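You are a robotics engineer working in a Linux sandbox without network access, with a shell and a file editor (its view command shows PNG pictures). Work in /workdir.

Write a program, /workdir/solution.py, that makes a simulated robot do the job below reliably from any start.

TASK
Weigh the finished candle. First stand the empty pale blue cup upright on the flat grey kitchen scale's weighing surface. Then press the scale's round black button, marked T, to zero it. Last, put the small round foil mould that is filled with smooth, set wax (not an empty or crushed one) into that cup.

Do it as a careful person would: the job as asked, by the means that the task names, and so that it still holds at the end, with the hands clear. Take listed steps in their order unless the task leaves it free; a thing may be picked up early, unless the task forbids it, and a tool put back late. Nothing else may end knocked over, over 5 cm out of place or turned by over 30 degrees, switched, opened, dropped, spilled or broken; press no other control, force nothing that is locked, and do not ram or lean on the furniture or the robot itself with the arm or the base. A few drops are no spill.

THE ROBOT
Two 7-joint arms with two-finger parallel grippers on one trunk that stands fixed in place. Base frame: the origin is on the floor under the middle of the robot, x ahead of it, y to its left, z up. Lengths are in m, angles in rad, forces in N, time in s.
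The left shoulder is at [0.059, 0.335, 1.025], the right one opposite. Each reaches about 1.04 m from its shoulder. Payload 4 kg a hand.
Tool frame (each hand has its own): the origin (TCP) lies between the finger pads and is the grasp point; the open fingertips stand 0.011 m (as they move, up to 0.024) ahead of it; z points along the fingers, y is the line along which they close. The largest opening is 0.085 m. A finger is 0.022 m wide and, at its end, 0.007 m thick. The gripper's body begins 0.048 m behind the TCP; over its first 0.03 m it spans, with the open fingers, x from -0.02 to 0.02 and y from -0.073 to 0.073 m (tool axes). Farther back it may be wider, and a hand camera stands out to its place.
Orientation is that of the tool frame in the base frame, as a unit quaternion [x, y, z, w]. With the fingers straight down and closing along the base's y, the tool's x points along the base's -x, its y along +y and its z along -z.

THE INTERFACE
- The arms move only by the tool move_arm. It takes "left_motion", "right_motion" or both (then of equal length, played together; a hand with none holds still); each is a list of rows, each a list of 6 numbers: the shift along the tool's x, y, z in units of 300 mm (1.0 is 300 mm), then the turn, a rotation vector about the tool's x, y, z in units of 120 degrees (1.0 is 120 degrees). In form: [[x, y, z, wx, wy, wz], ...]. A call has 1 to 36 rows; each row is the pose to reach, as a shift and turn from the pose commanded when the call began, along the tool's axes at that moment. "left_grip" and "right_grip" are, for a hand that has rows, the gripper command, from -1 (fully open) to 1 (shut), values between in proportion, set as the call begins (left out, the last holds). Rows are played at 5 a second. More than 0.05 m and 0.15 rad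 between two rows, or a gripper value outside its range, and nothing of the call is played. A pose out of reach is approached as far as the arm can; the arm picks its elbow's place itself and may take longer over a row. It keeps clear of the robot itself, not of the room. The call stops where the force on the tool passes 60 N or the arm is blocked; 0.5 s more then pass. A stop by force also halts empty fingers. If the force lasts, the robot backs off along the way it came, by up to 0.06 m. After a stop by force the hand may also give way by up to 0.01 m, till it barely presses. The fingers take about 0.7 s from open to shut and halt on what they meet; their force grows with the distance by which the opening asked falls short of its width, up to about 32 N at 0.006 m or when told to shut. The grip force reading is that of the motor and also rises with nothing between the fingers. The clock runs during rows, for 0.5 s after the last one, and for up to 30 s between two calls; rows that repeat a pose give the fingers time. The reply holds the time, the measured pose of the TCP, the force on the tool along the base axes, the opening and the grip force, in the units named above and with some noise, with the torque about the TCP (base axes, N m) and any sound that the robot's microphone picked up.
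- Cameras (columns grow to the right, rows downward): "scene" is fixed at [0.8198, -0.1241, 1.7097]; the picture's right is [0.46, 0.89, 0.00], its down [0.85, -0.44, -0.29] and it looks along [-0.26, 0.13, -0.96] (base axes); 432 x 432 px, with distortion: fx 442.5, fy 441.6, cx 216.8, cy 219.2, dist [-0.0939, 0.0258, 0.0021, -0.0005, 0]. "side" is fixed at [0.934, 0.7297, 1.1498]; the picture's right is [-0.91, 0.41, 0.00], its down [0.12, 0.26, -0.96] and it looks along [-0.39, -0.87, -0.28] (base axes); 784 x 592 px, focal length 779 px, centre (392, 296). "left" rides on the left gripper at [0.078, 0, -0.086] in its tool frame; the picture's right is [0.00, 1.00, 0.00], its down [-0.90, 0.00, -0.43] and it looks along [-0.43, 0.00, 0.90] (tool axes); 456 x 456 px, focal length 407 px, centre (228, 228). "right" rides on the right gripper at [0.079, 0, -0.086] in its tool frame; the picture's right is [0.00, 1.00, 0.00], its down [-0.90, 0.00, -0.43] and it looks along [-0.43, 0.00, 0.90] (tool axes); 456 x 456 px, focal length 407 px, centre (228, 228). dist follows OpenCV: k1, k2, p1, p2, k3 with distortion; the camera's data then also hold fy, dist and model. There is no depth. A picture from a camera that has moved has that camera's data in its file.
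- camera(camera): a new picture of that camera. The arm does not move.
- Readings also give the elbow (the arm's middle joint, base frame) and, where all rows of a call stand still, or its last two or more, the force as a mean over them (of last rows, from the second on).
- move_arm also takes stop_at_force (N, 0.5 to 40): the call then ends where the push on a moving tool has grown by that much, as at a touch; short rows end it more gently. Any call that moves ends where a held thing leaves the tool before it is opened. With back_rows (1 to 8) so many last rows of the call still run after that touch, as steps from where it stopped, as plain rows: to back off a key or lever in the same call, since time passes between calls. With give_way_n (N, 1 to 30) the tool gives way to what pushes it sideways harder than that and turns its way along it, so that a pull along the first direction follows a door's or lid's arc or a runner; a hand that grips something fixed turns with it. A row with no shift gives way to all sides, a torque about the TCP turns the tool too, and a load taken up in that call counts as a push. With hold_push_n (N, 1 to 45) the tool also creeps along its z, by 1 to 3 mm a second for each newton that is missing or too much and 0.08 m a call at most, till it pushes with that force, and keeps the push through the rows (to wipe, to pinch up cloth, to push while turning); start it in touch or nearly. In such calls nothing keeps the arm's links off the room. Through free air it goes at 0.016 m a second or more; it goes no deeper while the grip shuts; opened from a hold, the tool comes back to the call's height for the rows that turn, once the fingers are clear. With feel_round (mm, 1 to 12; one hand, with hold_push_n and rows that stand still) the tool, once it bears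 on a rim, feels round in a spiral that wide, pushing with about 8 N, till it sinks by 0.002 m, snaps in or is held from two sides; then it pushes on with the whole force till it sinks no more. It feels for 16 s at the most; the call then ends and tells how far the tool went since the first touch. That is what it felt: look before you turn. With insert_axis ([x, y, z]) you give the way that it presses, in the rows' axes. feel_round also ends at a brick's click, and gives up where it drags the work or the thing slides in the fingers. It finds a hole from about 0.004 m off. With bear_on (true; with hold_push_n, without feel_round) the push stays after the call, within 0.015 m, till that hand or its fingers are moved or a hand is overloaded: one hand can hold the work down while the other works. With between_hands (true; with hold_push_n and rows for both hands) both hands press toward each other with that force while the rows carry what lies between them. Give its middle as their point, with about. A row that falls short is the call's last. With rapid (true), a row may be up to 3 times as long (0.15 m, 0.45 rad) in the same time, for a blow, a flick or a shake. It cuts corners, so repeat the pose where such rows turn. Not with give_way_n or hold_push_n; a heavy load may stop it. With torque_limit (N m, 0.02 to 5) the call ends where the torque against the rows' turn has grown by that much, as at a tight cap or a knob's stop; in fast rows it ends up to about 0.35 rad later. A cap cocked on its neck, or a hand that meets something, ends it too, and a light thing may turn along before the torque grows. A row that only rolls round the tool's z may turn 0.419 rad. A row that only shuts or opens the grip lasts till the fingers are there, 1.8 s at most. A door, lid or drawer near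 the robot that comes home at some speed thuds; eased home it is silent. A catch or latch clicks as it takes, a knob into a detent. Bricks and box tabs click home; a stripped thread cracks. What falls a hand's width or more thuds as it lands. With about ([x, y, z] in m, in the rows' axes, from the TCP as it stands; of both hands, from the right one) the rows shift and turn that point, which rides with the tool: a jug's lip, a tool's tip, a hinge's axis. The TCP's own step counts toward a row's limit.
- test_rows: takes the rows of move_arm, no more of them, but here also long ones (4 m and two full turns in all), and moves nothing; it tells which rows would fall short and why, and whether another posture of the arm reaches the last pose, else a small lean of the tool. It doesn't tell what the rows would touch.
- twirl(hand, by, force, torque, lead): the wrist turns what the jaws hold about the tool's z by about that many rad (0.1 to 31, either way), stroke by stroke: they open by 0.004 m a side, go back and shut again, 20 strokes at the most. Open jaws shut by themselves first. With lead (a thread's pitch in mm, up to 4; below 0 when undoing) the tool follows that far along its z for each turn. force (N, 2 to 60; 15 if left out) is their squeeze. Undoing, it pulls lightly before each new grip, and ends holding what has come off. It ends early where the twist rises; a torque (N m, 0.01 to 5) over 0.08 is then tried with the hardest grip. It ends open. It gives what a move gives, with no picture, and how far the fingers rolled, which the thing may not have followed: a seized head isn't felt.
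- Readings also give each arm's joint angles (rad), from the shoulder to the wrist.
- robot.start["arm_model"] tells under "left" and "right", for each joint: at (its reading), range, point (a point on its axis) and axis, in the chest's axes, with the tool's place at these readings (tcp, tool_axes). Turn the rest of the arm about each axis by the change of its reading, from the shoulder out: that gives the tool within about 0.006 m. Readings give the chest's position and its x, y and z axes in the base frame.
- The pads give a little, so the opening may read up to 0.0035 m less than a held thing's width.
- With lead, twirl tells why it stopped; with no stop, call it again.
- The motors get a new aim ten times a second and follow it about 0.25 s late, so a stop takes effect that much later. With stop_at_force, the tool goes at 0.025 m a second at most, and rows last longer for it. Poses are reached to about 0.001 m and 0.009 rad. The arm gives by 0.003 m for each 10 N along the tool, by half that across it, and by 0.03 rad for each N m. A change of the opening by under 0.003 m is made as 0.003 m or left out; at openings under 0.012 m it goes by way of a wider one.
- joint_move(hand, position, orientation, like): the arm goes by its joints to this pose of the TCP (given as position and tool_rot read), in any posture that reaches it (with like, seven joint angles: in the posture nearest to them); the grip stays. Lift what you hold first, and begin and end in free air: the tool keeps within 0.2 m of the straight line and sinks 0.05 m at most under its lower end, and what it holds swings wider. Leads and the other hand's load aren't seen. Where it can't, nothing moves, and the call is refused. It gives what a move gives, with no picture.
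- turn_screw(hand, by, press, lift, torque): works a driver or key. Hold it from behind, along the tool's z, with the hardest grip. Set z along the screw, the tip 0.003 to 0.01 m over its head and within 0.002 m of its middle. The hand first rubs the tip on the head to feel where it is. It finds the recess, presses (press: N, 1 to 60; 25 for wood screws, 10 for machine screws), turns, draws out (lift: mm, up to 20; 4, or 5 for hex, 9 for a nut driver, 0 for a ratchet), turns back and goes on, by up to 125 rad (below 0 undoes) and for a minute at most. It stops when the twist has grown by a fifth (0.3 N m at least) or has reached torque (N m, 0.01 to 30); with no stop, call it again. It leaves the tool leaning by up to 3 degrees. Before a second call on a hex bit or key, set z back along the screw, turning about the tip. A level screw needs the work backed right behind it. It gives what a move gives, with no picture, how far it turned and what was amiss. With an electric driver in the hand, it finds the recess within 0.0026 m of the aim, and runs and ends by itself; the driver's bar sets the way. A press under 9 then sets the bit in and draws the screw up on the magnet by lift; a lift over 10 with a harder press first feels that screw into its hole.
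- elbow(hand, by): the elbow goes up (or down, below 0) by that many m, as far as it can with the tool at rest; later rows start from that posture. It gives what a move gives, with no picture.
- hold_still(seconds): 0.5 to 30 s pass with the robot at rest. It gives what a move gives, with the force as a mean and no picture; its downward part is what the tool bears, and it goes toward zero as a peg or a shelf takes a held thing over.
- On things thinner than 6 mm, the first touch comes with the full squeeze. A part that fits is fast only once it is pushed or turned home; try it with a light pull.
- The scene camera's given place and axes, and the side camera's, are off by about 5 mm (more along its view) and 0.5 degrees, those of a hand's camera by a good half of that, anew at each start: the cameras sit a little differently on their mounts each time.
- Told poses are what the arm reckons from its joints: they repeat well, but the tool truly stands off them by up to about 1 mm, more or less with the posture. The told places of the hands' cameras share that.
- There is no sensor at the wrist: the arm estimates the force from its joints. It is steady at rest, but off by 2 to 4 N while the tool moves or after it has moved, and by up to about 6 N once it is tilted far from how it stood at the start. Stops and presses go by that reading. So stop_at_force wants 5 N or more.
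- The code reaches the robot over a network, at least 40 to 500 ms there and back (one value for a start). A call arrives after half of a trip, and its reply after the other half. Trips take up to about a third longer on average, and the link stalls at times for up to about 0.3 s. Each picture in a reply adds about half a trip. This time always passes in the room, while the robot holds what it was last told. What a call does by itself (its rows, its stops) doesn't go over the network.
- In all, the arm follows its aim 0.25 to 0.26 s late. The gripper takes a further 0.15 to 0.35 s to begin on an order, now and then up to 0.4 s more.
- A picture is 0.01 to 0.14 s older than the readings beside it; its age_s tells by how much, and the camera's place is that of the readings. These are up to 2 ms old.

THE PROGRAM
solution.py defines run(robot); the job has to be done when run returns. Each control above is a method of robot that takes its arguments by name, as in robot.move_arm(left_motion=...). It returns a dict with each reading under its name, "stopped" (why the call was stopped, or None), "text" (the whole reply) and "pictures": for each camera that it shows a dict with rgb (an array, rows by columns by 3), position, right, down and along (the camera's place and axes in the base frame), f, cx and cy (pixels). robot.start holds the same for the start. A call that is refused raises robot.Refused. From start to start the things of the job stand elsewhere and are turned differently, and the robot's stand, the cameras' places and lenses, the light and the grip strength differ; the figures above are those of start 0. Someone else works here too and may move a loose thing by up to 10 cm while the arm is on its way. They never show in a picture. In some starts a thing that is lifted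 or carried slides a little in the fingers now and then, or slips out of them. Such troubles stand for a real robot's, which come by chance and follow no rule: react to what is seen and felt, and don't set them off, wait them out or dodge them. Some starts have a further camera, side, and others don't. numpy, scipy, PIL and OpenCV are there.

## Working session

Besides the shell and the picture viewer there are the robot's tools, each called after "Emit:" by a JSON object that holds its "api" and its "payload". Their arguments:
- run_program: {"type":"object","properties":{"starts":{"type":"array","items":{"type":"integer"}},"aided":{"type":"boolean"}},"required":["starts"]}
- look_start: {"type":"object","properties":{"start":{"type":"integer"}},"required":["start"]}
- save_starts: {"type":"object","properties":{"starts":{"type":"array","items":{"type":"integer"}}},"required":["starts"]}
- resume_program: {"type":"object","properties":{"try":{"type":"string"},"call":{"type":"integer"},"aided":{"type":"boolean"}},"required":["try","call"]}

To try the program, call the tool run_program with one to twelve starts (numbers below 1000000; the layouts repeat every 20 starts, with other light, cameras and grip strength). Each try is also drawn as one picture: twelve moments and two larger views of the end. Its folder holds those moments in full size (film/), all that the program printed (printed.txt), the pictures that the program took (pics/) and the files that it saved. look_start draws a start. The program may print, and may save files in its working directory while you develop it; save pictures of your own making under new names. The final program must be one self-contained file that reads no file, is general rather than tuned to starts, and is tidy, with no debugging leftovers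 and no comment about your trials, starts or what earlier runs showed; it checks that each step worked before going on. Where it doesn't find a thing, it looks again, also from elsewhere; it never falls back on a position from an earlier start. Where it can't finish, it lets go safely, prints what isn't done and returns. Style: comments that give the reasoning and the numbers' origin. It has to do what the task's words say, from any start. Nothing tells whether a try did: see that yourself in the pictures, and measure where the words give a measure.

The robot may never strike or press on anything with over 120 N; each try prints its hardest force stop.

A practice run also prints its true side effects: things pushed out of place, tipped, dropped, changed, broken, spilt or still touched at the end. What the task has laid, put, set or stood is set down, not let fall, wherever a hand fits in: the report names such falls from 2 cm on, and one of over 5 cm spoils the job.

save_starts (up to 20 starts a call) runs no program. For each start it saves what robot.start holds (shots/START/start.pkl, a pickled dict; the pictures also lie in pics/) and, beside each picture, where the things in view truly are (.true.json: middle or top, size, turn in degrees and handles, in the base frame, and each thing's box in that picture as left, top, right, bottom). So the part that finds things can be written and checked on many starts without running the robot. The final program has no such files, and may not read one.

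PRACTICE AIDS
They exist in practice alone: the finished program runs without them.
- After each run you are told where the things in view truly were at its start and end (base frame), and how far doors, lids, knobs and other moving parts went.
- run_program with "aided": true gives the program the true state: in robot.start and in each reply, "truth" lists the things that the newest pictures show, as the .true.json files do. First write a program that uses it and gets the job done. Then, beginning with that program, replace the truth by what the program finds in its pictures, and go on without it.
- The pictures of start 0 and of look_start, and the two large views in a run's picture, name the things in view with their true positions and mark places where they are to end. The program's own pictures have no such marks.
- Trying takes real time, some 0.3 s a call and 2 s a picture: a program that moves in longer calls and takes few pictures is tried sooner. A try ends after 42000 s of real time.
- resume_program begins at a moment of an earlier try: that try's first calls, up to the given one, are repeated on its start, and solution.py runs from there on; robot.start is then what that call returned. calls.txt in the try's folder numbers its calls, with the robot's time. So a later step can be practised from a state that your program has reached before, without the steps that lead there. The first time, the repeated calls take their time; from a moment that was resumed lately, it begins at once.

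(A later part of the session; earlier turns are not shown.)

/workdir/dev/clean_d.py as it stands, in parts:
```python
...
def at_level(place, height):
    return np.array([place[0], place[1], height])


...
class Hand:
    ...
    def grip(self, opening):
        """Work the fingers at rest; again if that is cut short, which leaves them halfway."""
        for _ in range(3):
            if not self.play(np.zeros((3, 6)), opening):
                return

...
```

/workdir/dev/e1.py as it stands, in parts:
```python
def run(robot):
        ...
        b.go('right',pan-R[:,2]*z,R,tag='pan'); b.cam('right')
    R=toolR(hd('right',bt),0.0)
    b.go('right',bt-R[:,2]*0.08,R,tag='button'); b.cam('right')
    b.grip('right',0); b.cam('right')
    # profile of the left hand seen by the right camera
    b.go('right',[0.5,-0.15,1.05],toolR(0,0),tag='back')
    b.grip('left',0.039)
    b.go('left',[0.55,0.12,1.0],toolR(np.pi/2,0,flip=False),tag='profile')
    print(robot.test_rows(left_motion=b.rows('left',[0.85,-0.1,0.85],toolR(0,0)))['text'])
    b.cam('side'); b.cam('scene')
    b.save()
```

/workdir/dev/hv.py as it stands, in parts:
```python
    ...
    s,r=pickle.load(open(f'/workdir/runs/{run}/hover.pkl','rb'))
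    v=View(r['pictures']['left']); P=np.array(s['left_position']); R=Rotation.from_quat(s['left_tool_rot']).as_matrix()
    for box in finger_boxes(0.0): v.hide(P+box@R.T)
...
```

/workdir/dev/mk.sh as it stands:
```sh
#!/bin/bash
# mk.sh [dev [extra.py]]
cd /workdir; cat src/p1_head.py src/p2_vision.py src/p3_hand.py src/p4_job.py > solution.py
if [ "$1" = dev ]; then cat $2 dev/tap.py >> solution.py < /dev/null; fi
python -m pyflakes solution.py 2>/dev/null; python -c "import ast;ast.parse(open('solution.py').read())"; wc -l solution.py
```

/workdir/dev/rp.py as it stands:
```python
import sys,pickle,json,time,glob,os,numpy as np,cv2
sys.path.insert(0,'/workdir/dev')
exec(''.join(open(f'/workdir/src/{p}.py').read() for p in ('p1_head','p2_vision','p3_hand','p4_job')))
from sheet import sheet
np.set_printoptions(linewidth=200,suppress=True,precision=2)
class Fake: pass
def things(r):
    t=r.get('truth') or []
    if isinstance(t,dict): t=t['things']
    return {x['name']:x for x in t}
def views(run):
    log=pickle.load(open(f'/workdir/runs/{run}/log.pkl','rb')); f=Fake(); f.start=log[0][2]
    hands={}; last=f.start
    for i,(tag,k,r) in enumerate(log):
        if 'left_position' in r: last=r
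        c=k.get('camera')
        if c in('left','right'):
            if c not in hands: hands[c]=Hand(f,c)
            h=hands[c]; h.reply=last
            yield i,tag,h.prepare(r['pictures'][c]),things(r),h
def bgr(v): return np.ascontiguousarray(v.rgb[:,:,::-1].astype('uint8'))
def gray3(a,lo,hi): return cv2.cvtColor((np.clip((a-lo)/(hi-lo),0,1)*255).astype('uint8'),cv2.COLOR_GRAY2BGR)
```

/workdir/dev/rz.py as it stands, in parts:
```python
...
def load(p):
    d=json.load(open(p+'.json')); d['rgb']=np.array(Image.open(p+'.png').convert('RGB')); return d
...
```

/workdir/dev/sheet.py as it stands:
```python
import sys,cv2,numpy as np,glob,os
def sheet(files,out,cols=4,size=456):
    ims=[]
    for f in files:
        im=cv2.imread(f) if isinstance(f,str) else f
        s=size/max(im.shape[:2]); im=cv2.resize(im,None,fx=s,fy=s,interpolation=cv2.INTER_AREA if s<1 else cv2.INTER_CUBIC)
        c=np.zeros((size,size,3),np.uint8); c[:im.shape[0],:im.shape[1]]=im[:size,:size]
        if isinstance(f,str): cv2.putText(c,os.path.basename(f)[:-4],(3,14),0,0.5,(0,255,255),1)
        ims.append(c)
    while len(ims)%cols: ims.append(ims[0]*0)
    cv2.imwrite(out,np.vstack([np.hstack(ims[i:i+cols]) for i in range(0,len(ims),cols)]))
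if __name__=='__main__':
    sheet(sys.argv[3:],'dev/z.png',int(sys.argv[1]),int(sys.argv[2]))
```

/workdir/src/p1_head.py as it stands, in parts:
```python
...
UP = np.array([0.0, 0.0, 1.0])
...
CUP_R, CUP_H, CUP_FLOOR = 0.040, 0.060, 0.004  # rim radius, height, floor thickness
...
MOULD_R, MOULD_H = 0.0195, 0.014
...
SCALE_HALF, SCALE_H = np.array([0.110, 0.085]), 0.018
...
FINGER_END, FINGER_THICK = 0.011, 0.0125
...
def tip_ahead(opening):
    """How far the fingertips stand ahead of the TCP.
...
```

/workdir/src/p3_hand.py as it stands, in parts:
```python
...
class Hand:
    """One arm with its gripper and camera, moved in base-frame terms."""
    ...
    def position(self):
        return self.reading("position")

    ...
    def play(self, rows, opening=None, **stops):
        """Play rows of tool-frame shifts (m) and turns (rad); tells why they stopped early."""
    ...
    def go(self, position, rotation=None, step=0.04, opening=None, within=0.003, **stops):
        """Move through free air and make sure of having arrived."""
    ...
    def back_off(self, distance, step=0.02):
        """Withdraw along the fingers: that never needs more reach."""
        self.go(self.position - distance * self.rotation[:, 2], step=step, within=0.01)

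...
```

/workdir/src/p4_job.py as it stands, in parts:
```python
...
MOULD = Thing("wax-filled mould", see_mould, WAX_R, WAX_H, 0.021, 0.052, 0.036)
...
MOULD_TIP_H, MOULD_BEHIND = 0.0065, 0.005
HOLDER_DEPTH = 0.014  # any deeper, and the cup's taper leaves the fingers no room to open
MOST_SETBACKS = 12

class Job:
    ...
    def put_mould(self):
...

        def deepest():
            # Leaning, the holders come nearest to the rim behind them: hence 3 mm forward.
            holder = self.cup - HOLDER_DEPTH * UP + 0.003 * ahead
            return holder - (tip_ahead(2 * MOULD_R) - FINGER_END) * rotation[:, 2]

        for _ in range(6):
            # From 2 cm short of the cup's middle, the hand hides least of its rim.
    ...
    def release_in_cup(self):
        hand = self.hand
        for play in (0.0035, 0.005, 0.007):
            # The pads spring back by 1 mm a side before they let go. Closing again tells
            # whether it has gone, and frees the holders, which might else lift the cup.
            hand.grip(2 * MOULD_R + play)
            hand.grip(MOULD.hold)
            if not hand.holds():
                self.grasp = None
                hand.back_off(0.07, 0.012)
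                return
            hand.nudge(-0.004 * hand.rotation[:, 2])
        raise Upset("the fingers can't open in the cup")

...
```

Emit:
{"api": "resume_program", "payload": {"try": "046_start3012", "call": 58, "aided": true}}

```text
start 3012: the program ran to its end; ended at 122 s after 15 calls; force stops 0; side effects: filled mould is still touched; picture: runs/049_start3012/film.png
truly, at the start (base frame, m): weighing cup middle [0.595, 0.244, 0.794], turned 63.0 degrees; kitchen scale pan top [0.768, -0.05, 0.782], turned -90.0 degrees; kitchen scale tare button middle [0.664, -0.105, 0.783], slid to -0.0 (shut 0.0, open 0.002); wax-filled foil mould middle [0.573, 0.006, 0.771], turned 173.0 degrees; sponge middle [0.65, -0.28, 0.78]
truly, at the end (base frame, m): weighing cup middle [0.769, -0.05, 0.812], turned 44.0 degrees; kitchen scale pan top [0.768, -0.05, 0.782], turned -90.0 degrees; kitchen scale tare button middle [0.664, -0.105, 0.783], slid to -0.0 (shut 0.0, open 0.002); wax-filled foil mould middle [0.761, -0.045, 0.842], turned 178.0 degrees; kitchen scale middle [0.75, -0.05, 0.773], turned -90.0 degrees; pink toadstool figurine middle [0.985, -0.072, 0.787], turned -50.0 degrees; pink lip balm pot middle [0.963, 0.075, 0.786], turned -90.0 degrees; black toadstool figurine middle [0.98, -0.14, 0.787], turned -10.0 degrees; red toadstool figurine middle [1.005, -0.005, 0.787], turned -90.0 degrees; small ink pad middle [0.962, 0.105, 0.777], turned -90.0 degrees; sponge middle [0.65, -0.28, 0.78]; yellow toadstool figurine middle [0.975, -0.195, 0.787], turned 30.0 degrees; paper clip box middle [0.962, 0.144, 0.778], turned -90.0 degrees; magenta craft box middle [1.064, 0.012, 0.823], turned -90.0 degrees;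 clear card case middle [1.012, 0.146, 0.819], turned -90.0 degrees; wax pellet tub middle [0.86, -0.34, 0.802], turned -90.0 degrees
truly, parts that move: kitchen scale tare button slides from 0 (shut) to 2 (open) mm: -0 at the start, -0 to -0 on the way, -0 at the end
0.0425 112.6 [0.7704, -0.0513, 0.8342] F [-0.4, -1.8, 4.1] w 0.0401 0.1 None None
     [('weighing', [0.772, -0.051, 0.812], 0), ('wax-fill', [0.775, -0.053, 0.816], 1)]
0.036 114.1 [0.7707, -0.0506, 0.8343] F [0.7, -2.2, 4.0] w 0.0384 9.2 None None
     [('weighing', [0.772, -0.051, 0.812], 0), ('wax-fill', [0.775, -0.053, 0.816], 0)]
0.032 115.8 [0.7709, -0.0507, 0.8338] F [0.6, -1.8, 3.5] w 0.0384 31.6 None None
     [('weighing', [0.772, -0.051, 0.812], 0), ('wax-fill', [0.775, -0.053, 0.816], 0)]
back 117.1 [0.767, -0.0487, 0.8393] F [0.8, -0.4, 0.0] w 0.0384 31.8 None None
     [('weighing', [0.769, -0.05, 0.812], 0), ('wax-fill', [0.771, -0.051, 0.821], 0)]
0.0435 118.8 [0.7671, -0.0488, 0.8394] F [0.6, -0.2, 0.0] w 0.0432 0.1 None None
     [('weighing', [0.769, -0.05, 0.812], 0), ('wax-fill', [0.771, -0.051, 0.816], 1)]
0.034 120.7 [0.7672, -0.0488, 0.8394] F [0.5, -0.3, 0.2] w 0.0384 22.8 None None
     [('weighing', [0.769, -0.05, 0.812], 0), ('wax-fill', [0.771, -0.051, 0.815], 1)]
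back 122.0 [0.7563, -0.0426, 0.867] F [0.6, -0.8, -0.9] w 0.0384 23.0 None None
     [('weighing', [0.769, -0.05, 0.812], 0), ('wax-fill', [0.761, -0.045, 0.843], 1)]
```

```bash
cd /workdir && for d in runs/0{2,3,4}*; do if [ -f $d/trace.txt ]; then n=$(grep -c 'release_in_cup/grip' $d/trace.txt); [ $n -gt 2 ] && { echo "$(basename $d) $n"; grep 'release_in_cup' $d/trace.txt | sed 's/put_mould.release_in_cup.//' | cut -c1-130; }; fi; done | tail -40; echo; grep -l release_in_cup runs/*/trace.txt | wc -l; grep -B22 -A8 -m1 'release_in_cup' runs/031_start123/trace.txt | cut -c1-170
```

```text
 61 t96.5 grip l n3 p[0.7187, -0.0484, 0.8426] F[0.7, -1.6, 2.1] w0.036 0.1 ask 0.0360  
 62 t99.3 back_off/go l n11 p[0.6937, -0.033, 0.9057] F[-0.1, -0.5, 1.2] w0.0364 0.1   
030_start115 6
 55 t93.0 grip l n3 p[0.7184, -0.1013, 0.8346] F[0.6, 0.6, 2.7] w0.0405 0.0 ask 0.0425  
 56 t95.0 grip l n3 p[0.7192, -0.1008, 0.8345] F[0.2, 2.2, 3.1] w0.0389 9.0 ask 0.0360  
 57 t96.0 nudge l n1 p[0.718, -0.1, 0.8371] F[0.2, 1.3, -1.7] w0.0389 8.6   
 58 t102.0 grip l n3 p[0.7182, -0.1001, 0.8372] F[0.1, 1.4, -1.8] w0.0412 0.1 ask 0.0440  
 59 t103.5 grip l n3 p[0.7182, -0.1002, 0.8371] F[0.1, 1.3, -1.5] w0.0389 17.4 ask 0.0360  
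 60 t104.3 nudge l n1 p[0.7166, -0.099, 0.8412] F[0.0, 1.4, -1.3] w0.0389 17.3   
 61 t105.7 grip l n3 p[0.7167, -0.0994, 0.8419] F[1.5, 1.7, 0.1] w0.0455 0.0 ask 0.0460  
 62 t107.3 grip l n3 p[0.7163, -0.099, 0.8412] F[0.1, 1.1, -1.1] w0.0357 0.0 ask 0.0360  
 63 t110.1 back_off/go l n11 p[0.6917, -0.0827, 0.9048] F[0.2, 1.2, -1.0] w0.0357 0.0   
031_start123 4
 59 t100.8 grip l n3 p[0.7138, -0.0476, 0.8371] F[-0.5, -0.8, 1.3] w0.04 0.2 ask 0.0425  
 60 t102.2 grip l n3 p[0.7136, -0.0476, 0.8366] F[-1.0, -0.7, 0.7] w0.0388 18.1 ask 0.0360  
 61 t103.1 nudge l n1 p[0.7118, -0.0469, 0.8401] F[0.8, -0.4, 1.5] w0.0388 18.0   
 62 t104.6 grip l n3 p[0.7126, -0.0468, 0.8407] F[0.4, 0.5, 2.2] w0.0407 0.0 ask 0.0440  
 63 t106.0 grip l n3 p[0.7124, -0.0466, 0.8403] F[0.7, 0.5, 1.1] w0.0349 0.2 ask 0.0360  
 64 t108.8 back_off/go l n11 p[0.6873, -0.0319, 0.9038] F[-0.8, -0.5, -0.5] w0.0349 0.1   
038_start1025 4
 55 t112.5 grip l n3 p[0.7185, -0.0492, 0.8388] F[0.1, 2.2, 0.8] w0.0418 0.0 ask 0.0425  
 56 t114.4 grip l n3 p[0.7184, -0.0492, 0.8386] F[0.1, 2.2, 0.4] w0.0387 17.1 ask 0.0360  
 57 t115.3 nudge l n1 p[0.7164, -0.0479, 0.8417] F[-0.5, 2.3, -0.5] w0.0387 17.0   
 58 t116.9 grip l n3 p[0.7168, -0.048, 0.8421] F[-0.6, 2.9, 0.2] w0.0418 0.1 ask 0.0440  
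 59 t118.6 grip l n3 p[0.7168, -0.048, 0.8421] F[-0.4, 2.7, -0.3] w0.036 0.0 ask 0.0360  
 60 t121.6 back_off/go l n11 p[0.6905, -0.0331, 0.905] F[0.7, 1.1, -0.8] w0.036 0.1   
038_start1033 4
 57 t107.0 grip l n3 p[0.7192, -0.05, 0.8374] F[1.7, 1.4, 2.6] w0.0421 0.0 ask 0.0425  
 58 t108.6 grip l n3 p[0.7192, -0.05, 0.8374] F[1.7, 1.5, 2.3] w0.0385 22.1 ask 0.0360  
 59 t109.6 nudge l n1 p[0.7182, -0.0497, 0.8415] F[2.3, 1.8, 0.1] w0.0385 22.1   
 60 t111.0 grip l n3 p[0.7178, -0.0495, 0.8418] F[2.0, 2.0, 2.6] w0.0432 0.0 ask 0.0440  
 61 t112.3 grip l n3 p[0.7177, -0.0488, 0.8409] F[1.6, 1.5, 2.4] w0.0364 0.0 ask 0.0360  
 62 t115.1 back_off/go l n11 p[0.6916, -0.0342, 0.9049] F[0.1, -0.4, 0.9] w0.0364 0.1   
038_start2017 4
 56 t136.0 grip l n3 p[0.7177, -0.0001, 0.8373] F[3.4, 1.5, -1.9] w0.0425 0.1 ask 0.0425  
 57 t138.5 grip l n3 p[0.7177, -0.0001, 0.8372] F[3.4, 1.5, -1.9] w0.0382 15.6 ask 0.0360  
 58 t139.7 nudge l n1 p[0.7157, 0.0012, 0.8407] F[1.6, 1.0, -3.0] w0.0382 15.7   
 59 t141.8 grip l n3 p[0.7158, 0.0012, 0.8407] F[1.7, 0.8, -3.0] w0.0429 0.1 ask 0.0440  
 60 t143.8 grip l n3 p[0.7157, 0.0012, 0.8407] F[1.8, 1.1, -2.5] w0.0359 0.0 ask 0.0360  
 61 t147.0 back_off/go l n11 p[0.6891, 0.0145, 0.9047] F[3.2, 3.0, -2.2] w0.0355 0.0   

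66
 43 t77.5 put_mould/pick/go l n6 p[0.6499, 0.1155, 0.8088] F[-0.7, 0.9, 1.0] w0.0519 0.0 ask 0.0520  
 44 put_mould/pick/look camera {'camera': 'left'} ('weighing', [0.715, -0.049, 0.812], 0) ('wax-fill', [0.664, 0.111, 0.771], 0)
       roughness 0.0213
       see_mould [0.6625 0.1108 0.7756]
 45 t79.8 put_mould/pick/go l n6 p[0.6593, 0.1124, 0.7894] F[-1.1, 0.2, 1.9] w0.0519 0.1   
 46 put_mould/pick/look camera {'camera': 'left'} ('weighing', [0.715, -0.049, 0.812], 0) ('wax-fill', [0.664, 0.111, 0.771], 0)
       roughness 0.0223
       see_mould [0.6627 0.1111 0.7756]
 47 t81.7 put_mould/pick/grip l n3 p[0.6593, 0.1124, 0.7898] F[-1.1, 0.2, 2.0] w0.0388 17.0 ask 0.0360  
 48 t84.0 put_mould/carry/go l n8 p[0.659, 0.1119, 0.8233] F[-0.5, 0.0, -0.3] w0.0388 16.9   
 49 t85.6 put_mould/carry/go l n5 p[0.6683, 0.0848, 0.8241] F[-0.9, -0.7, 0.9] w0.0388 16.9   
 50 t87.6 put_mould/carry/go l n7 p[0.668, 0.0851, 0.8842] F[-1.1, -1.7, 0.8] w0.0388 16.2   
 51 t90.3 put_mould/carry/go l n10 p[0.6941, -0.0372, 0.883] F[-1.3, -0.7, -0.3] w0.0388 17.4   
 52 put_mould/look camera {'camera': 'left'} ('weighing', [0.715, -0.049, 0.812], 0) ('wax-fill', [0.698, -0.04, 0.864], 0)
       see_cup [ 0.715  -0.0492  0.8412]
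 53 t91.9 put_mould/carry/go l n3 p[0.6956, -0.0384, 0.8837] F[-2.1, -0.7, -0.2] w0.0388 16.9   
 54 put_mould/look camera {'camera': 'left'} ('weighing', [0.715, -0.049, 0.812], 0) ('wax-fill', [0.7, -0.041, 0.865], 1)
       see_cup [ 0.715  -0.0488  0.8412]
 55 t95.2 put_mould/carry/go l n9 p[0.7146, -0.0482, 0.8445] F[-1.7, -0.9, 1.5] w0.0388 16.7   
 56 t96.4 put_mould/carry/go l n3 p[0.7134, -0.048, 0.8456] F[-0.9, -1.4, 0.9] w0.0388 16.7   
 57 t97.6 put_mould/carry/go l n3 p[0.7134, -0.0482, 0.8447] F[-1.4, -1.0, -0.3] w0.0388 16.8   
 58 t99.3 put_mould l n5 p[0.7137, -0.0477, 0.8366] F[-0.6, -1.1, 1.2] w0.0388 16.8   
 59 t100.8 put_mould/release_in_cup/grip l n3 p[0.7138, -0.0476, 0.8371] F[-0.5, -0.8, 1.3] w0.04 0.2 ask 0.0425  
 60 t102.2 put_mould/release_in_cup/grip l n3 p[0.7136, -0.0476, 0.8366] F[-1.0, -0.7, 0.7] w0.0388 18.1 ask 0.0360  
 61 t103.1 put_mould/release_in_cup/nudge l n1 p[0.7118, -0.0469, 0.8401] F[0.8, -0.4, 1.5] w0.0388 18.0   
 62 t104.6 put_mould/release_in_cup/grip l n3 p[0.7126, -0.0468, 0.8407] F[0.4, 0.5, 2.2] w0.0407 0.0 ask 0.0440  
 63 t106.0 put_mould/release_in_cup/grip l n3 p[0.7124, -0.0466, 0.8403] F[0.7, 0.5, 1.1] w0.0349 0.2 ask 0.0360  
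 64 t108.8 put_mould/release_in_cup/back_off/go l n11 p[0.6873, -0.0319, 0.9038] F[-0.8, -0.5, -0.5] w0.0349 0.1   
 65 t111.1 inspect/views_of_scale/look_from_above/go l n8 p[0.6486, -0.0323, 1.0381] F[-0.1, -0.6, 0.6] w0.0848 0.2 ask 0.0850  
 66 inspect/views_of_scale/look_from_above/look camera {'camera': 'left'} ('weighing', [0.716, -0.049, 0.812], 0) ('wax-fill', [0.716, -0.051, 0.793], 0)
       see_button [ 0.6112 -0.1036  0.7819]
```

```bash
cd /workdir && ls runs/049_start3012/pics | tail -20; cat dev/sh.py
```

```text
077_left.json
077_left.png
079_left.json
079_left.png
082_left.json
082_left.png
084_left.json
084_left.png
086_left.json
086_left.png
088_left.json
088_left.png
091_left.json
091_left.png
092_scene.json
092_scene.png
import sys,glob
from PIL import Image, ImageDraw
run=sys.argv[1]; fs=sorted(glob.glob(f'/workdir/runs/{run}/pics/*_left.png'))[int(sys.argv[2]):int(sys.argv[3])]
n=4; S=340; W=Image.new('RGB',(S*n,S*((len(fs)+n-1)//n)))
for i,f in enumerate(fs):
    im=Image.open(f).convert('RGB').resize((S,S)); ImageDraw.Draw(im).text((5,5),f[-12:-9],fill=(255,255,0)); W.paste(im,((i%n)*S,(i//n)*S))
W.save('/workdir/dev/z.png')
```

```bash
cd /workdir && cat src/p1_head.py src/p2_vision.py src/p3_hand.py > solution.py && cat >> solution.py <<'EOF'
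def tr(robot):
    t = robot.camera(camera='left').get('truth') or []
    if isinstance(t, dict): t = t['things']
    return {x['name'][:4]: np.array(x['centre']) for x in t if x['name'] in ('weighing cup', 'wax-filled foil mould')}
def run(robot):
    h = Hand.__new__(Hand); h.robot, h.side, h.reply, h.asked = robot, 'left', robot.start, 0.036
    rot = h.rotation; ahead = np.cross(rot[:, 1], UP); ahead /= np.linalg.norm(ahead)
    if ahead @ rot[:, 2] < 0: ahead = -ahead
    print('lean', math.acos(-rot[2, 2]), h.position)
    for depth in (0.002, 0.005, 0.008, 0.010, 0.012, 0.014):
        t = tr(robot); cup = t['weig'] + 0.03 * UP
        p = cup - depth * UP + 0.003 * ahead - (tip_ahead(2 * MOULD_R) - FINGER_END) * rot[:, 2]
        h.go(p, rot, 0.006, within=0.0007)
        h.play(np.zeros((1, 6)), 0.056)
        w = h.opening; t2 = tr(robot)
        h.play(np.zeros((1, 6)), 0.034)
        print(depth, 'z', h.position[2], 'true depth', round(depth + p[2] - h.position[2], 4), 'max opening', w, 'then', h.opening, t2)
    h.back_off(0.07)
EOF
```

```text
(no output)
```

Emit:
{"api": "resume_program", "payload": {"try": "046_start3012", "call": 54, "aided": true}}

```text
start 3012: the program ran to its end; ended at 144 s after 39 calls; force stops 0; side effects: none; picture: runs/050_start3012/film.png
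truly, at the start (base frame, m): weighing cup middle [0.595, 0.244, 0.794], turned 63.0 degrees; kitchen scale pan top [0.768, -0.05, 0.782], turned -90.0 degrees; kitchen scale tare button middle [0.664, -0.105, 0.783], slid to -0.0 (shut 0.0, open 0.002); wax-filled foil mould middle [0.573, 0.006, 0.771], turned 173.0 degrees; sponge middle [0.65, -0.28, 0.78]
truly, at the end (base frame, m): weighing cup middle [0.763, -0.049, 0.812], turned 47.0 degrees; kitchen scale pan top [0.768, -0.05, 0.782], turned -90.0 degrees; kitchen scale tare button middle [0.664, -0.105, 0.783], slid to -0.0 (shut 0.0, open 0.002); wax-filled foil mould middle [0.767, -0.049, 0.793], turned -179.0 degrees; kitchen scale middle [0.75, -0.05, 0.773], turned -90.0 degrees; pink toadstool figurine middle [0.985, -0.072, 0.787], turned -50.0 degrees; pink lip balm pot middle [0.963, 0.075, 0.786], turned -90.0 degrees; sponge middle [0.65, -0.28, 0.78]; black toadstool figurine middle [0.98, -0.14, 0.787], turned -10.0 degrees; small ink pad middle [0.962, 0.105, 0.777], turned -90.0 degrees; red toadstool figurine middle [1.005, -0.005, 0.787], turned -90.0 degrees; yellow toadstool figurine middle [0.975, -0.195, 0.787], turned 30.0 degrees; paper clip box middle [0.962, 0.144, 0.778], turned -90.0 degrees; clear card case middle [1.012, 0.146, 0.819], turned -90.0 degrees; magenta craft box middle [1.064, 0.012, 0.823], turned -90.0 degrees; matchbox middle [0.96, 0.194, 0.777], turned -90.0 degrees
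truly, parts that move: kitchen scale tare button slides from 0 (shut) to 2 (open) mm: -0 at the start, -0 to 2 on the way, -0 at the end
lean 0.4446485404276576 [ 0.7519 -0.0398  0.8838]
0.002 z 0.8492 true depth 0.0025 max opening 0.0569 then 0.0336 {'weig': array([ 0.769, -0.051,  0.814]), 'wax-': array([ 0.772, -0.052,  0.794])}
0.005 z 0.8469 true depth 0.0048 max opening 0.0564 then 0.0343 {'weig': array([ 0.767, -0.05 ,  0.814]), 'wax-': array([ 0.77 , -0.051,  0.795])}
0.008 z 0.8435 true depth 0.0082 max opening 0.0569 then 0.0341 {'weig': array([ 0.766, -0.049,  0.814]), 'wax-': array([ 0.769, -0.051,  0.794])}
0.01 z 0.8422 true depth 0.0095 max opening 0.0559 then 0.0341 {'weig': array([ 0.764, -0.049,  0.813]), 'wax-': array([ 0.768, -0.05 ,  0.794])}
0.012 z 0.8392 true depth 0.0125 max opening 0.0547 then 0.0341 {'weig': array([ 0.763, -0.048,  0.813]), 'wax-': array([ 0.766, -0.05 ,  0.794])}
0.014 z 0.838 true depth 0.0137 max opening 0.054 then 0.0336 {'weig': array([ 0.761, -0.048,  0.813]), 'wax-': array([ 0.765, -0.049,  0.794])}
```

```bash
cd /workdir && cat > dev/hz.py <<'EOF'
import glob, re, pickle, numpy as np, math, sys
from scipy.spatial.transform import Rotation
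sys.path.insert(0,'dev')
from rp import *
A=[];B=[];C=[];D=[]
for f in sorted(glob.glob('runs/03*/trace.txt')+glob.glob('runs/025*/trace.txt')):
    L=open(f).read().splitlines(); tag=''; a=b=None; insp=[]; picks=[]
    for l in L:
        if l[:4].strip().isdigit(): tag=l
        m=re.match(r'\s+see_cup \[(.*)\]',l)
        if m:
            z=float(m.group(1).split()[2])
            if 'put_mould/look' in tag: a=z
            if 'stand_cup/pick/look' in tag: picks.append(z)
            if 'inspect' in tag: insp.append(z)
    log=pickle.load(open(f.replace('trace.txt','log.pkl'),'rb')); c=None
    for t,k,r in log:
        if 'press_tare/nudge' in t and 'click' in str(r.get('heard')) and c is None:
            s='left' if 'left_motion' in k else 'right'
            R=Rotation.from_quat(r[s+'_tool_rot']).as_matrix()
            c=(np.array(r[s+'_position'])+R@[-PAD_HALF_WIDTH,0,tip_ahead(0.0)])[2]
    if a is None or c is None: continue
    print(f[5:-10], 'put %+.1f'%((a-0.842)*1e3), 'picks', [round((p-0.824)*1e3,1) for p in picks][-4:], 'insp', [round((p-0.842)*1e3,1) for p in insp][:3], 'click %+.1f'%((c-0.784)*1e3))
EOF
python dev/hz.py
```

```text
025_start0 put +1.0 picks [0.7, 0.9, 0.9, 0.6] insp [1.3, 1.5, 1.5] click +1.2
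025_start112 put -0.7 picks [-0.7, -0.7, -0.9] insp [0.1, -0.2, -0.1] click -0.9
025_start113 put -0.2 picks [-1.3, -0.2, -0.3, -1.1] insp [0.0, 0.6, 0.5] click -1.1
025_start114 put -0.2 picks [-0.4, -0.5, -1.1] insp [0.7, 0.7, 0.9] click -1.0
025_start116 put -1.1 picks [-0.9, -1.1, -1.6] insp [0.5, 0.3, 0.7] click -1.3
025_start118 put +0.4 picks [0.0, 0.0, -0.7] insp [0.8, 1.1, 1.1] click +0.2
025_start119 put -0.2 picks [-0.7, -0.8, -1.5] insp [1.0, 0.5, 0.6] click -1.0
025_start12 put +0.0 picks [-0.1, -0.2, -0.6] insp [0.5, 0.6, 0.8] click +0.1
025_start17 put +0.0 picks [-0.2, -0.3, -0.7] insp [-0.1, 0.2, 0.5] click -0.9
025_start4 put -0.3 picks [-0.6, -0.4, -1.1] insp [0.4, 0.4, 0.4] click -0.9
025_start6 put +1.1 picks [0.9, 0.8, 0.0] insp [2.2, 2.3, 2.5] click -0.7
030_start1004 put -0.5 picks [-1.0, -1.2, -1.4] insp [-0.4, -0.1, -0.3] click -1.0
030_start1007 put +0.5 picks [0.0, 0.0, -0.9] insp [1.5, 1.5, 1.5] click +0.3
030_start1032 put +0.0 picks [-0.2, -0.3, -1.1] insp [1.0, 1.2, 1.4] click +0.1
030_start1040 put +0.1 picks [-0.4, -0.2, -0.3, -0.8] insp [0.3, 0.3, 0.5] click -0.3
030_start1048 put -1.2 picks [-1.7, -1.3, -2.0] insp [-0.5, -0.9, -0.7] click -1.1
030_start1062 put -0.2 picks [-0.6, -0.5, -1.1] insp [0.6, 0.3, 0.2] click -0.3
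030_start1079 put +0.8 picks [0.6, 0.5, 0.5, -0.2] insp [0.7, 0.5, 0.2] click -0.9
030_start115 put -3.7 picks [0.0, -0.2, -0.8] insp [-2.7, -2.7, -2.3] click -0.1
031_start120 put +3.1 picks [2.1, 2.6, 2.3, 1.9] insp [3.1, 3.4, 3.2] click +2.3
031_start121 put +1.5 picks [0.3, 0.7, 0.9, 0.0] insp [2.4, 2.2, 2.4] click +0.7
031_start122 put -0.8 picks [-0.7, -0.9, -1.4] insp [0.6, 0.4, 0.7] click -1.0
031_start123 put -0.8 picks [-1.3, -0.9, -0.9, -1.2] insp [-0.8, -0.7, -1.0] click -0.0
031_start124 put +0.1 picks [-0.2, -0.2, -0.7] insp [0.6, 0.7, 0.6] click -0.2
031_start125 put -0.1 picks [-0.5, -0.4, -1.0] insp [0.1, 0.0, -0.1] click -1.1
031_start126 put +1.5 picks [0.7, 0.9, 1.0, 0.3] insp [1.7, 1.6, 1.9] click +0.8
031_start127 put -0.2 picks [-0.4, -0.4, -1.1] insp [0.3, 0.5, 0.3] click -0.5
031_start128 put -0.5 picks [-0.5, -0.5, -1.1] insp [0.5, 0.6, 0.4] click -0.3
031_start129 put -0.2 picks [-0.8, 17.8, 17.6, 16.7] insp [0.8, 1.2, 1.3] click -0.0
031_start130 put +0.8 picks [0.2, 0.2, -0.6] insp [1.6, 1.6, 1.9] click +0.2
031_start131 put +0.5 picks [0.1, 0.0, -0.4] insp [1.2, 1.2, 1.1] click +0.3
033_start124 put +0.3 picks [-0.5, -0.2, -0.3, -0.5] insp [0.7, 0.8, 0.4] click -0.2
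033_start129 put -0.4 picks [-1.1, 17.6, 17.3, 16.7] insp [0.5, 0.8, 0.6] click -0.1
038_start1002 put -0.7 picks [-1.1, -1.3, -1.7] insp [0.4, -0.1, 0.0] click -0.1
038_start1010 put +0.5 picks [0.6, 0.3, -0.4] insp [1.0, 0.9, 0.9] click +0.3
038_start1011 put +0.0 picks [-0.2, -0.2, -0.9] insp [0.3, 0.6, 0.2] click +0.1
038_start1025 put +0.5 picks [0.2, 0.1, -0.4] insp [0.8, 0.7, 1.0] click +0.8
038_start1033 put +0.1 picks [-0.1, -0.4, -1.1] insp [0.7, 0.9, 0.8] click -0.3
038_start1041 put +0.8 picks [0.2, 0.1, -0.6] insp [1.9, 1.9, 1.7] click +0.5
038_start1077 put -0.6 picks [-0.7, -0.6, -1.6] insp [0.7, 0.4, 0.6] click -1.2
038_start2017 put -0.4 picks [-0.6, -0.5, -0.9] insp [0.1, 0.1, 0.0] click -0.7
039_start1001 put +0.6 picks [0.5, 0.1, -0.1] insp [1.6, 1.8, 0.7] click -0.1
039_start1003 put +1.4 picks [-1.7, -0.6, -0.8, -1.8] insp [-0.2, 0.1, -0.1] click -1.3
039_start1004 put -0.7 picks [-1.6, -1.2, -1.2, -1.4] insp [-0.3, -0.2, -0.3] click -1.2
039_start1017 put -0.2 picks [-1.3, -0.9, -0.7, -1.3] insp [0.3, -0.4, 0.4] click -0.7
```

```bash
cd /workdir && cp -r src src_v5 && python - <<'EOF'
p='src/p4_job.py'; s=open(p).read()
s=s.replace("""HOLDER_DEPTH = 0.014  # any deeper, and the cup's taper leaves the fingers no room to open
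""","""HOLDER_DEPTH = 0.009  # leaves the holders 1 mm a side to open; 16 mm deep they wedge in the cup's taper
""")
s=s.replace("""        def deepest():
            # Leaning, the holders come nearest to the rim behind them: hence 3 mm forward.
            holder = self.cup - HOLDER_DEPTH * UP + 0.003 * ahead
""","""        def deepest():
            # The rim is measured less well against the grey scale than the table's height is known.
            depth = max(self.cup[2], self.table + SCALE_H + CUP_H) - HOLDER_DEPTH
            # Leaning, the holders come nearest to the rim behind them: hence 3 mm forward.
            holder = at_level(self.cup, depth) + 0.003 * ahead
""".replace("depth = max","level = max").replace("at_level(self.cup, depth)","at_level(self.cup, level)"))
s=s.replace("""        for play in (0.0035, 0.005, 0.007):
            # The pads spring back by 1 mm a side before they let go. Closing again tells
            # whether it has gone, and frees the holders, which might else lift the cup.
            hand.grip(2 * MOULD_R + play)
            hand.grip(MOULD.hold)
""","""        # The pads spring back by 1 mm a side before they let go. Closing again tells
        # whether it has gone, and frees the holders, which might else lift the cup.
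        # If they stay caught, a firmer squeeze on the solid wax draws them in a little.
        for play, squeeze in ((0.004, 0.0), (0.005, 0.004), (0.007, 0.004)):
            hand.grip(2 * MOULD_R + play)
            hand.grip(MOULD.hold - squeeze)
""")
open(p,'w').write(s)
EOF
diff src_v5/p4_job.py src/p4_job.py; dev/mk.sh dev
```

```text
21c21
< HOLDER_DEPTH = 0.014  # any deeper, and the cup's taper leaves the fingers no room to open
---
> HOLDER_DEPTH = 0.009  # leaves the holders 1 mm a side to open; 16 mm deep they wedge in the cup's taper
346a347,348
>             # The rim is measured less well against the grey scale than the table's height is known.
>             level = max(self.cup[2], self.table + SCALE_H + CUP_H) - HOLDER_DEPTH
348c350
<             holder = self.cup - HOLDER_DEPTH * UP + 0.003 * ahead
---
>             holder = at_level(self.cup, level) + 0.003 * ahead
366,368c368,371
<         for play in (0.0035, 0.005, 0.007):
<             # The pads spring back by 1 mm a side before they let go. Closing again tells
<             # whether it has gone, and frees the holders, which might else lift the cup.
---
>         # The pads spring back by 1 mm a side before they let go. Closing again tells
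>         # whether it has gone, and frees the holders, which might else lift the cup.
>         # If they stay caught, a firmer squeeze on the solid wax draws them in a little.
>         for play, squeeze in ((0.004, 0.0), (0.005, 0.004), (0.007, 0.004)):
370c373
<             hand.grip(MOULD.hold)
---
>             hand.grip(MOULD.hold - squeeze)
1143 solution.py
```

Emit:
{"api": "run_program", "payload": {"starts": [3012,115,123,1025,1033,2017,120,1048], "aided": true}}

```text
start 3012: the program ran to its end; ended at 132 s after 70 calls; force stops 0; side effects: none; picture: runs/051_start3012/film.png
truly, at the start (base frame, m): weighing cup middle [0.595, 0.244, 0.794], turned 63.0 degrees; kitchen scale pan top [0.768, -0.05, 0.782], turned -90.0 degrees; kitchen scale tare button middle [0.664, -0.105, 0.783], slid to -0.0 (shut 0.0, open 0.002); wax-filled foil mould middle [0.573, 0.006, 0.771], turned 173.0 degrees; sponge middle [0.65, -0.28, 0.78]
truly, at the end (base frame, m): weighing cup middle [0.77, -0.051, 0.812], turned 47.0 degrees; kitchen scale pan top [0.768, -0.05, 0.782], turned -90.0 degrees; kitchen scale tare button middle [0.664, -0.105, 0.783], slid to -0.0 (shut 0.0, open 0.002); wax-filled foil mould middle [0.775, -0.054, 0.793], turned 179.0 degrees
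truly, parts that move: kitchen scale tare button slides from 0 (shut) to 2 (open) mm: -0 at the start, -0 to 2 on the way, -0 at the end; upper organiser drawer slides from 0 (shut) to 85 (open) mm: 0 at the start, 0 to 0 on the way, 0 at the end
Looking again: the cup has been moved.
 23 t56.2 stand_cup/pick/grip l n3 p[0.6632, 0.2003, 0.8139] F[-1.1, -1.2, 0.8] w0.0751 5.2 ask 0.0730 stopped in row 3 (left hand): the held thing left the tool; the com
Done.

start 115: the program ran to its end; ended at 121 s after 63 calls; force stops 0; side effects: none; picture: runs/051_start115/film.png
truly, at the start (base frame, m): weighing cup middle [0.746, 0.211, 0.794], turned -119.0 degrees; kitchen scale pan top [0.718, -0.1, 0.782], turned -90.0 degrees; kitchen scale tare button middle [0.614, -0.155, 0.783], slid to -0.0 (shut 0.0, open 0.002); wax-filled foil mould middle [0.804, 0.09, 0.771], turned -39.0 degrees; foil mould middle [0.614, 0.345, 0.767], turned 58.0 degrees; foil mould middle [0.691, 0.355, 0.767], turned -81.0 degrees; foil mould middle [0.689, 0.397, 0.767], turned -119.0 degrees; foil mould middle [0.727, 0.414, 0.767], turned 138.0 degrees; foil mould middle [0.672, 0.505, 0.767], turned -69.0 degrees; sponge middle [0.6, -0.33, 0.78]; foil mould middle [0.748, 0.45, 0.767], turned 19.0 degrees; foil mould middle [0.716, 0.491, 0.767], turned 56.0 degrees; tabbed wick middle [0.8, 0.38, 0.765], turned 155.0 degrees; foil mould middle [0.649, 0.551, 0.767], turned 129.0 degrees; steel spoon middle [0.529, 0.577, 0.769], turned -89.0 degrees; tabbed wick middle [0.814, 0.378, 0.767], turned -8.0 degrees
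truly, at the end (base frame, m): weighing cup middle [0.718, -0.1, 0.812], turned -139.0 degrees; kitchen scale pan top [0.718, -0.1, 0.782], turned -90.0 degrees; kitchen scale tare button middle [0.614, -0.155, 0.783], slid to -0.0 (shut 0.0, open 0.002); wax-filled foil mould middle [0.719, -0.101, 0.793], turned -64.0 degrees; steel spoon middle [0.529, 0.577, 0.769], turned -89.0 degrees; sponge middle [0.6, -0.33, 0.78]; hot plate knob middle [0.511, 0.705, 0.792], turned to 0.0 degrees (shut 0.0, open 240.0); foil mould middle [0.614, 0.345, 0.767], turned 58.0 degrees; cooling tray middle [0.62, -0.57, 0.772], turned -94.0 degrees
truly, parts that move: kitchen scale tare button slides from 0 (shut) to 2 (open) mm: -0 at the start, -0 to 2 on the way, -0 at the end; hot plate knob turns from 0 (shut) to 240 (open) degrees: 0 at the start, 0 to 0 on the way, 0 at the end; upper organiser drawer slides from 0 (shut) to 85 (open) mm: 0 at the start, 0 to 0 on the way, 0 at the end; lower organiser drawer slides from 0 (shut) to 85 (open) mm: 0 at the start, 0 to 0 on the way, 0 at the end
 16 t43.2 stand_cup/pick/grip l n3 p[0.7515, 0.2107, 0.815] F[0.4, 0.5, -1.0] w0.0752 25.9 ask 0.0730 stopped in row 3 (left hand): the held thing left the tool; the comm
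 21 t55.0 stand_cup l n9 p[0.7223, -0.1027, 0.8319] F[0.6, 0.8, 0.2] w0.0747 6.7  stopped in row 9 (left hand): the held thing left the tool; the commanded pose is now th
Done.

start 123: the program ran to its end; ended at 159 s after 88 calls; force stops 0; side effects: none; picture: runs/051_start123/film.png
truly, at the start (base frame, m): weighing cup middle [0.657, 0.268, 0.794], turned -157.0 degrees; kitchen scale pan top [0.718, -0.05, 0.782], turned -90.0 degrees; kitchen scale tare button middle [0.614, -0.105, 0.783], slid to -0.0 (shut 0.0, open 0.002); wax-filled foil mould middle [0.664, 0.111, 0.771], turned -145.0 degrees; foil mould middle [0.614, 0.395, 0.767], turned 58.0 degrees
truly, at the end (base frame, m): weighing cup middle [0.716, -0.05, 0.812], turned 178.0 degrees; kitchen scale pan top [0.718, -0.05, 0.782], turned -90.0 degrees; kitchen scale tare button middle [0.614, -0.105, 0.783], slid to -0.0 (shut 0.0, open 0.002); wax-filled foil mould middle [0.718, -0.051, 0.793], turned -168.0 degrees; steel spoon middle [0.529, 0.627, 0.769], turned -89.0 degrees; cooling tray middle [0.62, -0.52, 0.772], turned -94.0 degrees; foil mould middle [0.614, 0.395, 0.767], turned 58.0 degrees; sponge middle [0.6, -0.28, 0.78]
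truly, parts that move: kitchen scale tare button slides from 0 (shut) to 2 (open) mm: -0 at the start, -0 to 2 on the way, -0 at the end; upper organiser drawer slides from 0 (shut) to 85 (open) mm: 0 at the start, 0 to 0 on the way, 0 at the end; lower organiser drawer slides from 0 (shut) to 85 (open) mm: 0 at the start, 0 to 0 on the way, 0 at the end
Looking again: the cup has been moved.
 56 t108.6 put_mould/carry/go l n8 p[0.6593, 0.1118, 0.8239] F[-0.4, -0.7, -0.3] w0.0356 0.1  stopped in row 7 (left hand): the held thing left the tool; the commanded po
Looking again: the move was stopped: stopped in row 7 (left hand): the held thing left the tool; the commanded pose is now the measured one.
Done.

start 1025: the program ran to its end; ended at 128 s after 62 calls; force stops 0; side effects: none; picture: runs/051_start1025/film.png
truly, at the start (base frame, m): weighing cup middle [0.642, 0.162, 0.794], turned 14.0 degrees; kitchen scale pan top [0.718, -0.05, 0.782], turned -90.0 degrees; kitchen scale tare button middle [0.614, -0.105, 0.783], slid to -0.0 (shut 0.0, open 0.002); wax-filled foil mould middle [0.586, 0.302, 0.771], turned 178.0 degrees; sponge middle [0.6, -0.28, 0.78]; kitchen scale middle [0.7, -0.05, 0.773], turned -90.0 degrees
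truly, at the end (base frame, m): weighing cup middle [0.718, -0.05, 0.812], turned 0.0 degrees; kitchen scale pan top [0.718, -0.05, 0.782], turned -90.0 degrees; kitchen scale tare button middle [0.614, -0.105, 0.783], slid to -0.0 (shut 0.0, open 0.002); wax-filled foil mould middle [0.72, -0.051, 0.793], turned 154.0 degrees; foil mould middle [0.614, 0.395, 0.767], turned 58.0 degrees; steel spoon middle [0.528, 0.628, 0.769], turned -89.0 degrees; cooling tray middle [0.62, -0.52, 0.772], turned -94.0 degrees; sponge middle [0.6, -0.28, 0.78]
truly, parts that move: kitchen scale tare button slides from 0 (shut) to 2 (open) mm: -0 at the start, -0 to 2 on the way, -0 at the end; upper organiser drawer slides from 0 (shut) to 85 (open) mm: 0 at the start, 0 to 0 on the way, 0 at the end; lower organiser drawer slides from 0 (shut) to 85 (open) mm: 0 at the start, 0 to 0 on the way, 0 at the end
Done.

start 1033: the program ran to its end; ended at 117 s after 62 calls; force stops 0; side effects: none; picture: runs/051_start1033/film.png
truly, at the start (base frame, m): weighing cup middle [0.691, 0.214, 0.794], turned -127.0 degrees; kitchen scale pan top [0.718, -0.05, 0.782], turned -90.0 degrees; kitchen scale tare button middle [0.614, -0.105, 0.783], slid to -0.0 (shut 0.0, open 0.002); wax-filled foil mould middle [0.542, 0.196, 0.771], turned 74.0 degrees; sponge middle [0.6, -0.28, 0.78]; kitchen scale middle [0.7, -0.05, 0.773], turned -90.0 degrees; foil mould middle [0.614, 0.395, 0.767], turned 58.0 degrees
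truly, at the end (base frame, m): weighing cup middle [0.72, -0.051, 0.812], turned -143.0 degrees; kitchen scale pan top [0.718, -0.05, 0.782], turned -90.0 degrees; kitchen scale tare button middle [0.614, -0.105, 0.783], slid to -0.0 (shut 0.0, open 0.002); wax-filled foil mould middle [0.722, -0.05, 0.793], turned 60.0 degrees; foil mould middle [0.614, 0.395, 0.767], turned 58.0 degrees; steel spoon middle [0.529, 0.627, 0.769], turned -89.0 degrees; cooling tray middle [0.62, -0.52, 0.772], turned -94.0 degrees; sponge middle [0.6, -0.28, 0.78]
truly, parts that move: kitchen scale tare button slides from 0 (shut) to 2 (open) mm: -0 at the start, -0 to 2 on the way, -0 at the end; upper organiser drawer slides from 0 (shut) to 85 (open) mm: 0 at the start, 0 to 0 on the way, 0 at the end; lower organiser drawer slides from 0 (shut) to 85 (open) mm: 0 at the start, 0 to 0 on the way, 0 at the end
Done.

start 2017: the program ran to its end; ended at 153 s after 62 calls; force stops 0; side effects: none; picture: runs/051_start2017/film.png
truly, at the start (base frame, m): weighing cup middle [0.557, 0.33, 0.794], turned -148.0 degrees; kitchen scale pan top [0.718, 0.0, 0.782], turned -90.0 degrees; kitchen scale tare button middle [0.614, -0.055, 0.783], slid to -0.0 (shut 0.0, open 0.002); wax-filled foil mould middle [0.652, 0.281, 0.771], turned 146.0 degrees; foil mould middle [0.614, 0.445, 0.767], turned 58.0 degrees
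truly, at the end (base frame, m): weighing cup middle [0.72, -0.002, 0.812], turned -175.0 degrees; kitchen scale pan top [0.718, 0.0, 0.782], turned -90.0 degrees; kitchen scale tare button middle [0.614, -0.055, 0.783], slid to -0.0 (shut 0.0, open 0.002); wax-filled foil mould middle [0.722, -0.003, 0.793], turned 128.0 degrees; foil mould middle [0.614, 0.445, 0.767], turned 58.0 degrees; cooling tray middle [0.62, -0.47, 0.772], turned -94.0 degrees
truly, parts that move: kitchen scale tare button slides from 0 (shut) to 2 (open) mm: -0 at the start, -0 to 2 on the way, -0 at the end; upper organiser drawer slides from 0 (shut) to 85 (open) mm: 0 at the start, 0 to 0 on the way, 0 at the end; lower organiser drawer slides from 0 (shut) to 85 (open) mm: 0 at the start, 0 to 0 on the way, 0 at the end
Done.

start 120: the program ran to its end; ended at 150 s after 70 calls; force stops 0; side effects: none; picture: runs/051_start120/film.png
truly, at the start (base frame, m): weighing cup middle [0.806, 0.054, 0.794], turned -39.0 degrees; kitchen scale pan top [0.768, -0.1, 0.782], turned -90.0 degrees; kitchen scale tare button middle [0.664, -0.155, 0.783], slid to -0.0 (shut 0.0, open 0.002); wax-filled foil mould middle [0.728, 0.193, 0.771], turned -158.0 degrees; sponge middle [0.65, -0.33, 0.78]; kitchen scale middle [0.75, -0.1, 0.773], turned -90.0 degrees
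truly, at the end (base frame, m): weighing cup middle [0.767, -0.103, 0.812], turned -49.0 degrees; kitchen scale pan top [0.768, -0.1, 0.782], turned -90.0 degrees; kitchen scale tare button middle [0.664, -0.155, 0.783], slid to -0.0 (shut 0.0, open 0.002); wax-filled foil mould middle [0.77, -0.105, 0.793], turned -179.0 degrees; steel spoon middle [0.579, 0.577, 0.769], turned -89.0 degrees
truly, parts that move: kitchen scale tare button slides from 0 (shut) to 2 (open) mm: -0 at the start, -0 to 2 on the way, -0 at the end; upper organiser drawer slides from 0 (shut) to 85 (open) mm: 0 at the start, 0 to 0 on the way, 0 at the end; lower organiser drawer slides from 0 (shut) to 85 (open) mm: 0 at the start, 0 to 0 on the way, 0 at the end
Looking again: the cup has been moved.
Done.

start 1048: the program ran to its end; ended at 125 s after 63 calls; force stops 0; side effects: none; picture: runs/051_start1048/film.png
truly, at the start (base frame, m): weighing cup middle [0.803, 0.312, 0.794], turned 130.0 degrees; kitchen scale pan top [0.768, 0.0, 0.782], turned -90.0 degrees; kitchen scale tare button middle [0.664, -0.055, 0.783], slid to -0.0 (shut 0.0, open 0.002); wax-filled foil mould middle [0.589, 0.165, 0.771], turned 69.0 degrees; sponge middle [0.65, -0.23, 0.78]; foil mould middle [0.664, 0.445, 0.767], turned 58.0 degrees; kitchen scale middle [0.75, 0.0, 0.773], turned -90.0 degrees
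truly, at the end (base frame, m): weighing cup middle [0.767, 0.001, 0.812], turned 107.0 degrees; kitchen scale pan top [0.768, 0.0, 0.782], turned -90.0 degrees; kitchen scale tare button middle [0.664, -0.055, 0.783], slid to -0.0 (shut 0.0, open 0.002); wax-filled foil mould middle [0.769, 0.001, 0.793], turned 58.0 degrees
truly, parts that move: kitchen scale tare button slides from 0 (shut) to 2 (open) mm: -0 at the start, -0 to 2 on the way, -0 at the end; upper organiser drawer slides from 0 (shut) to 85 (open) mm: 0 at the start, 0 to 0 on the way, 0 at the end; lower organiser drawer slides from 0 (shut) to 85 (open) mm: 0 at the start, 0 to 0 on the way, 0 at the end
Done.
```

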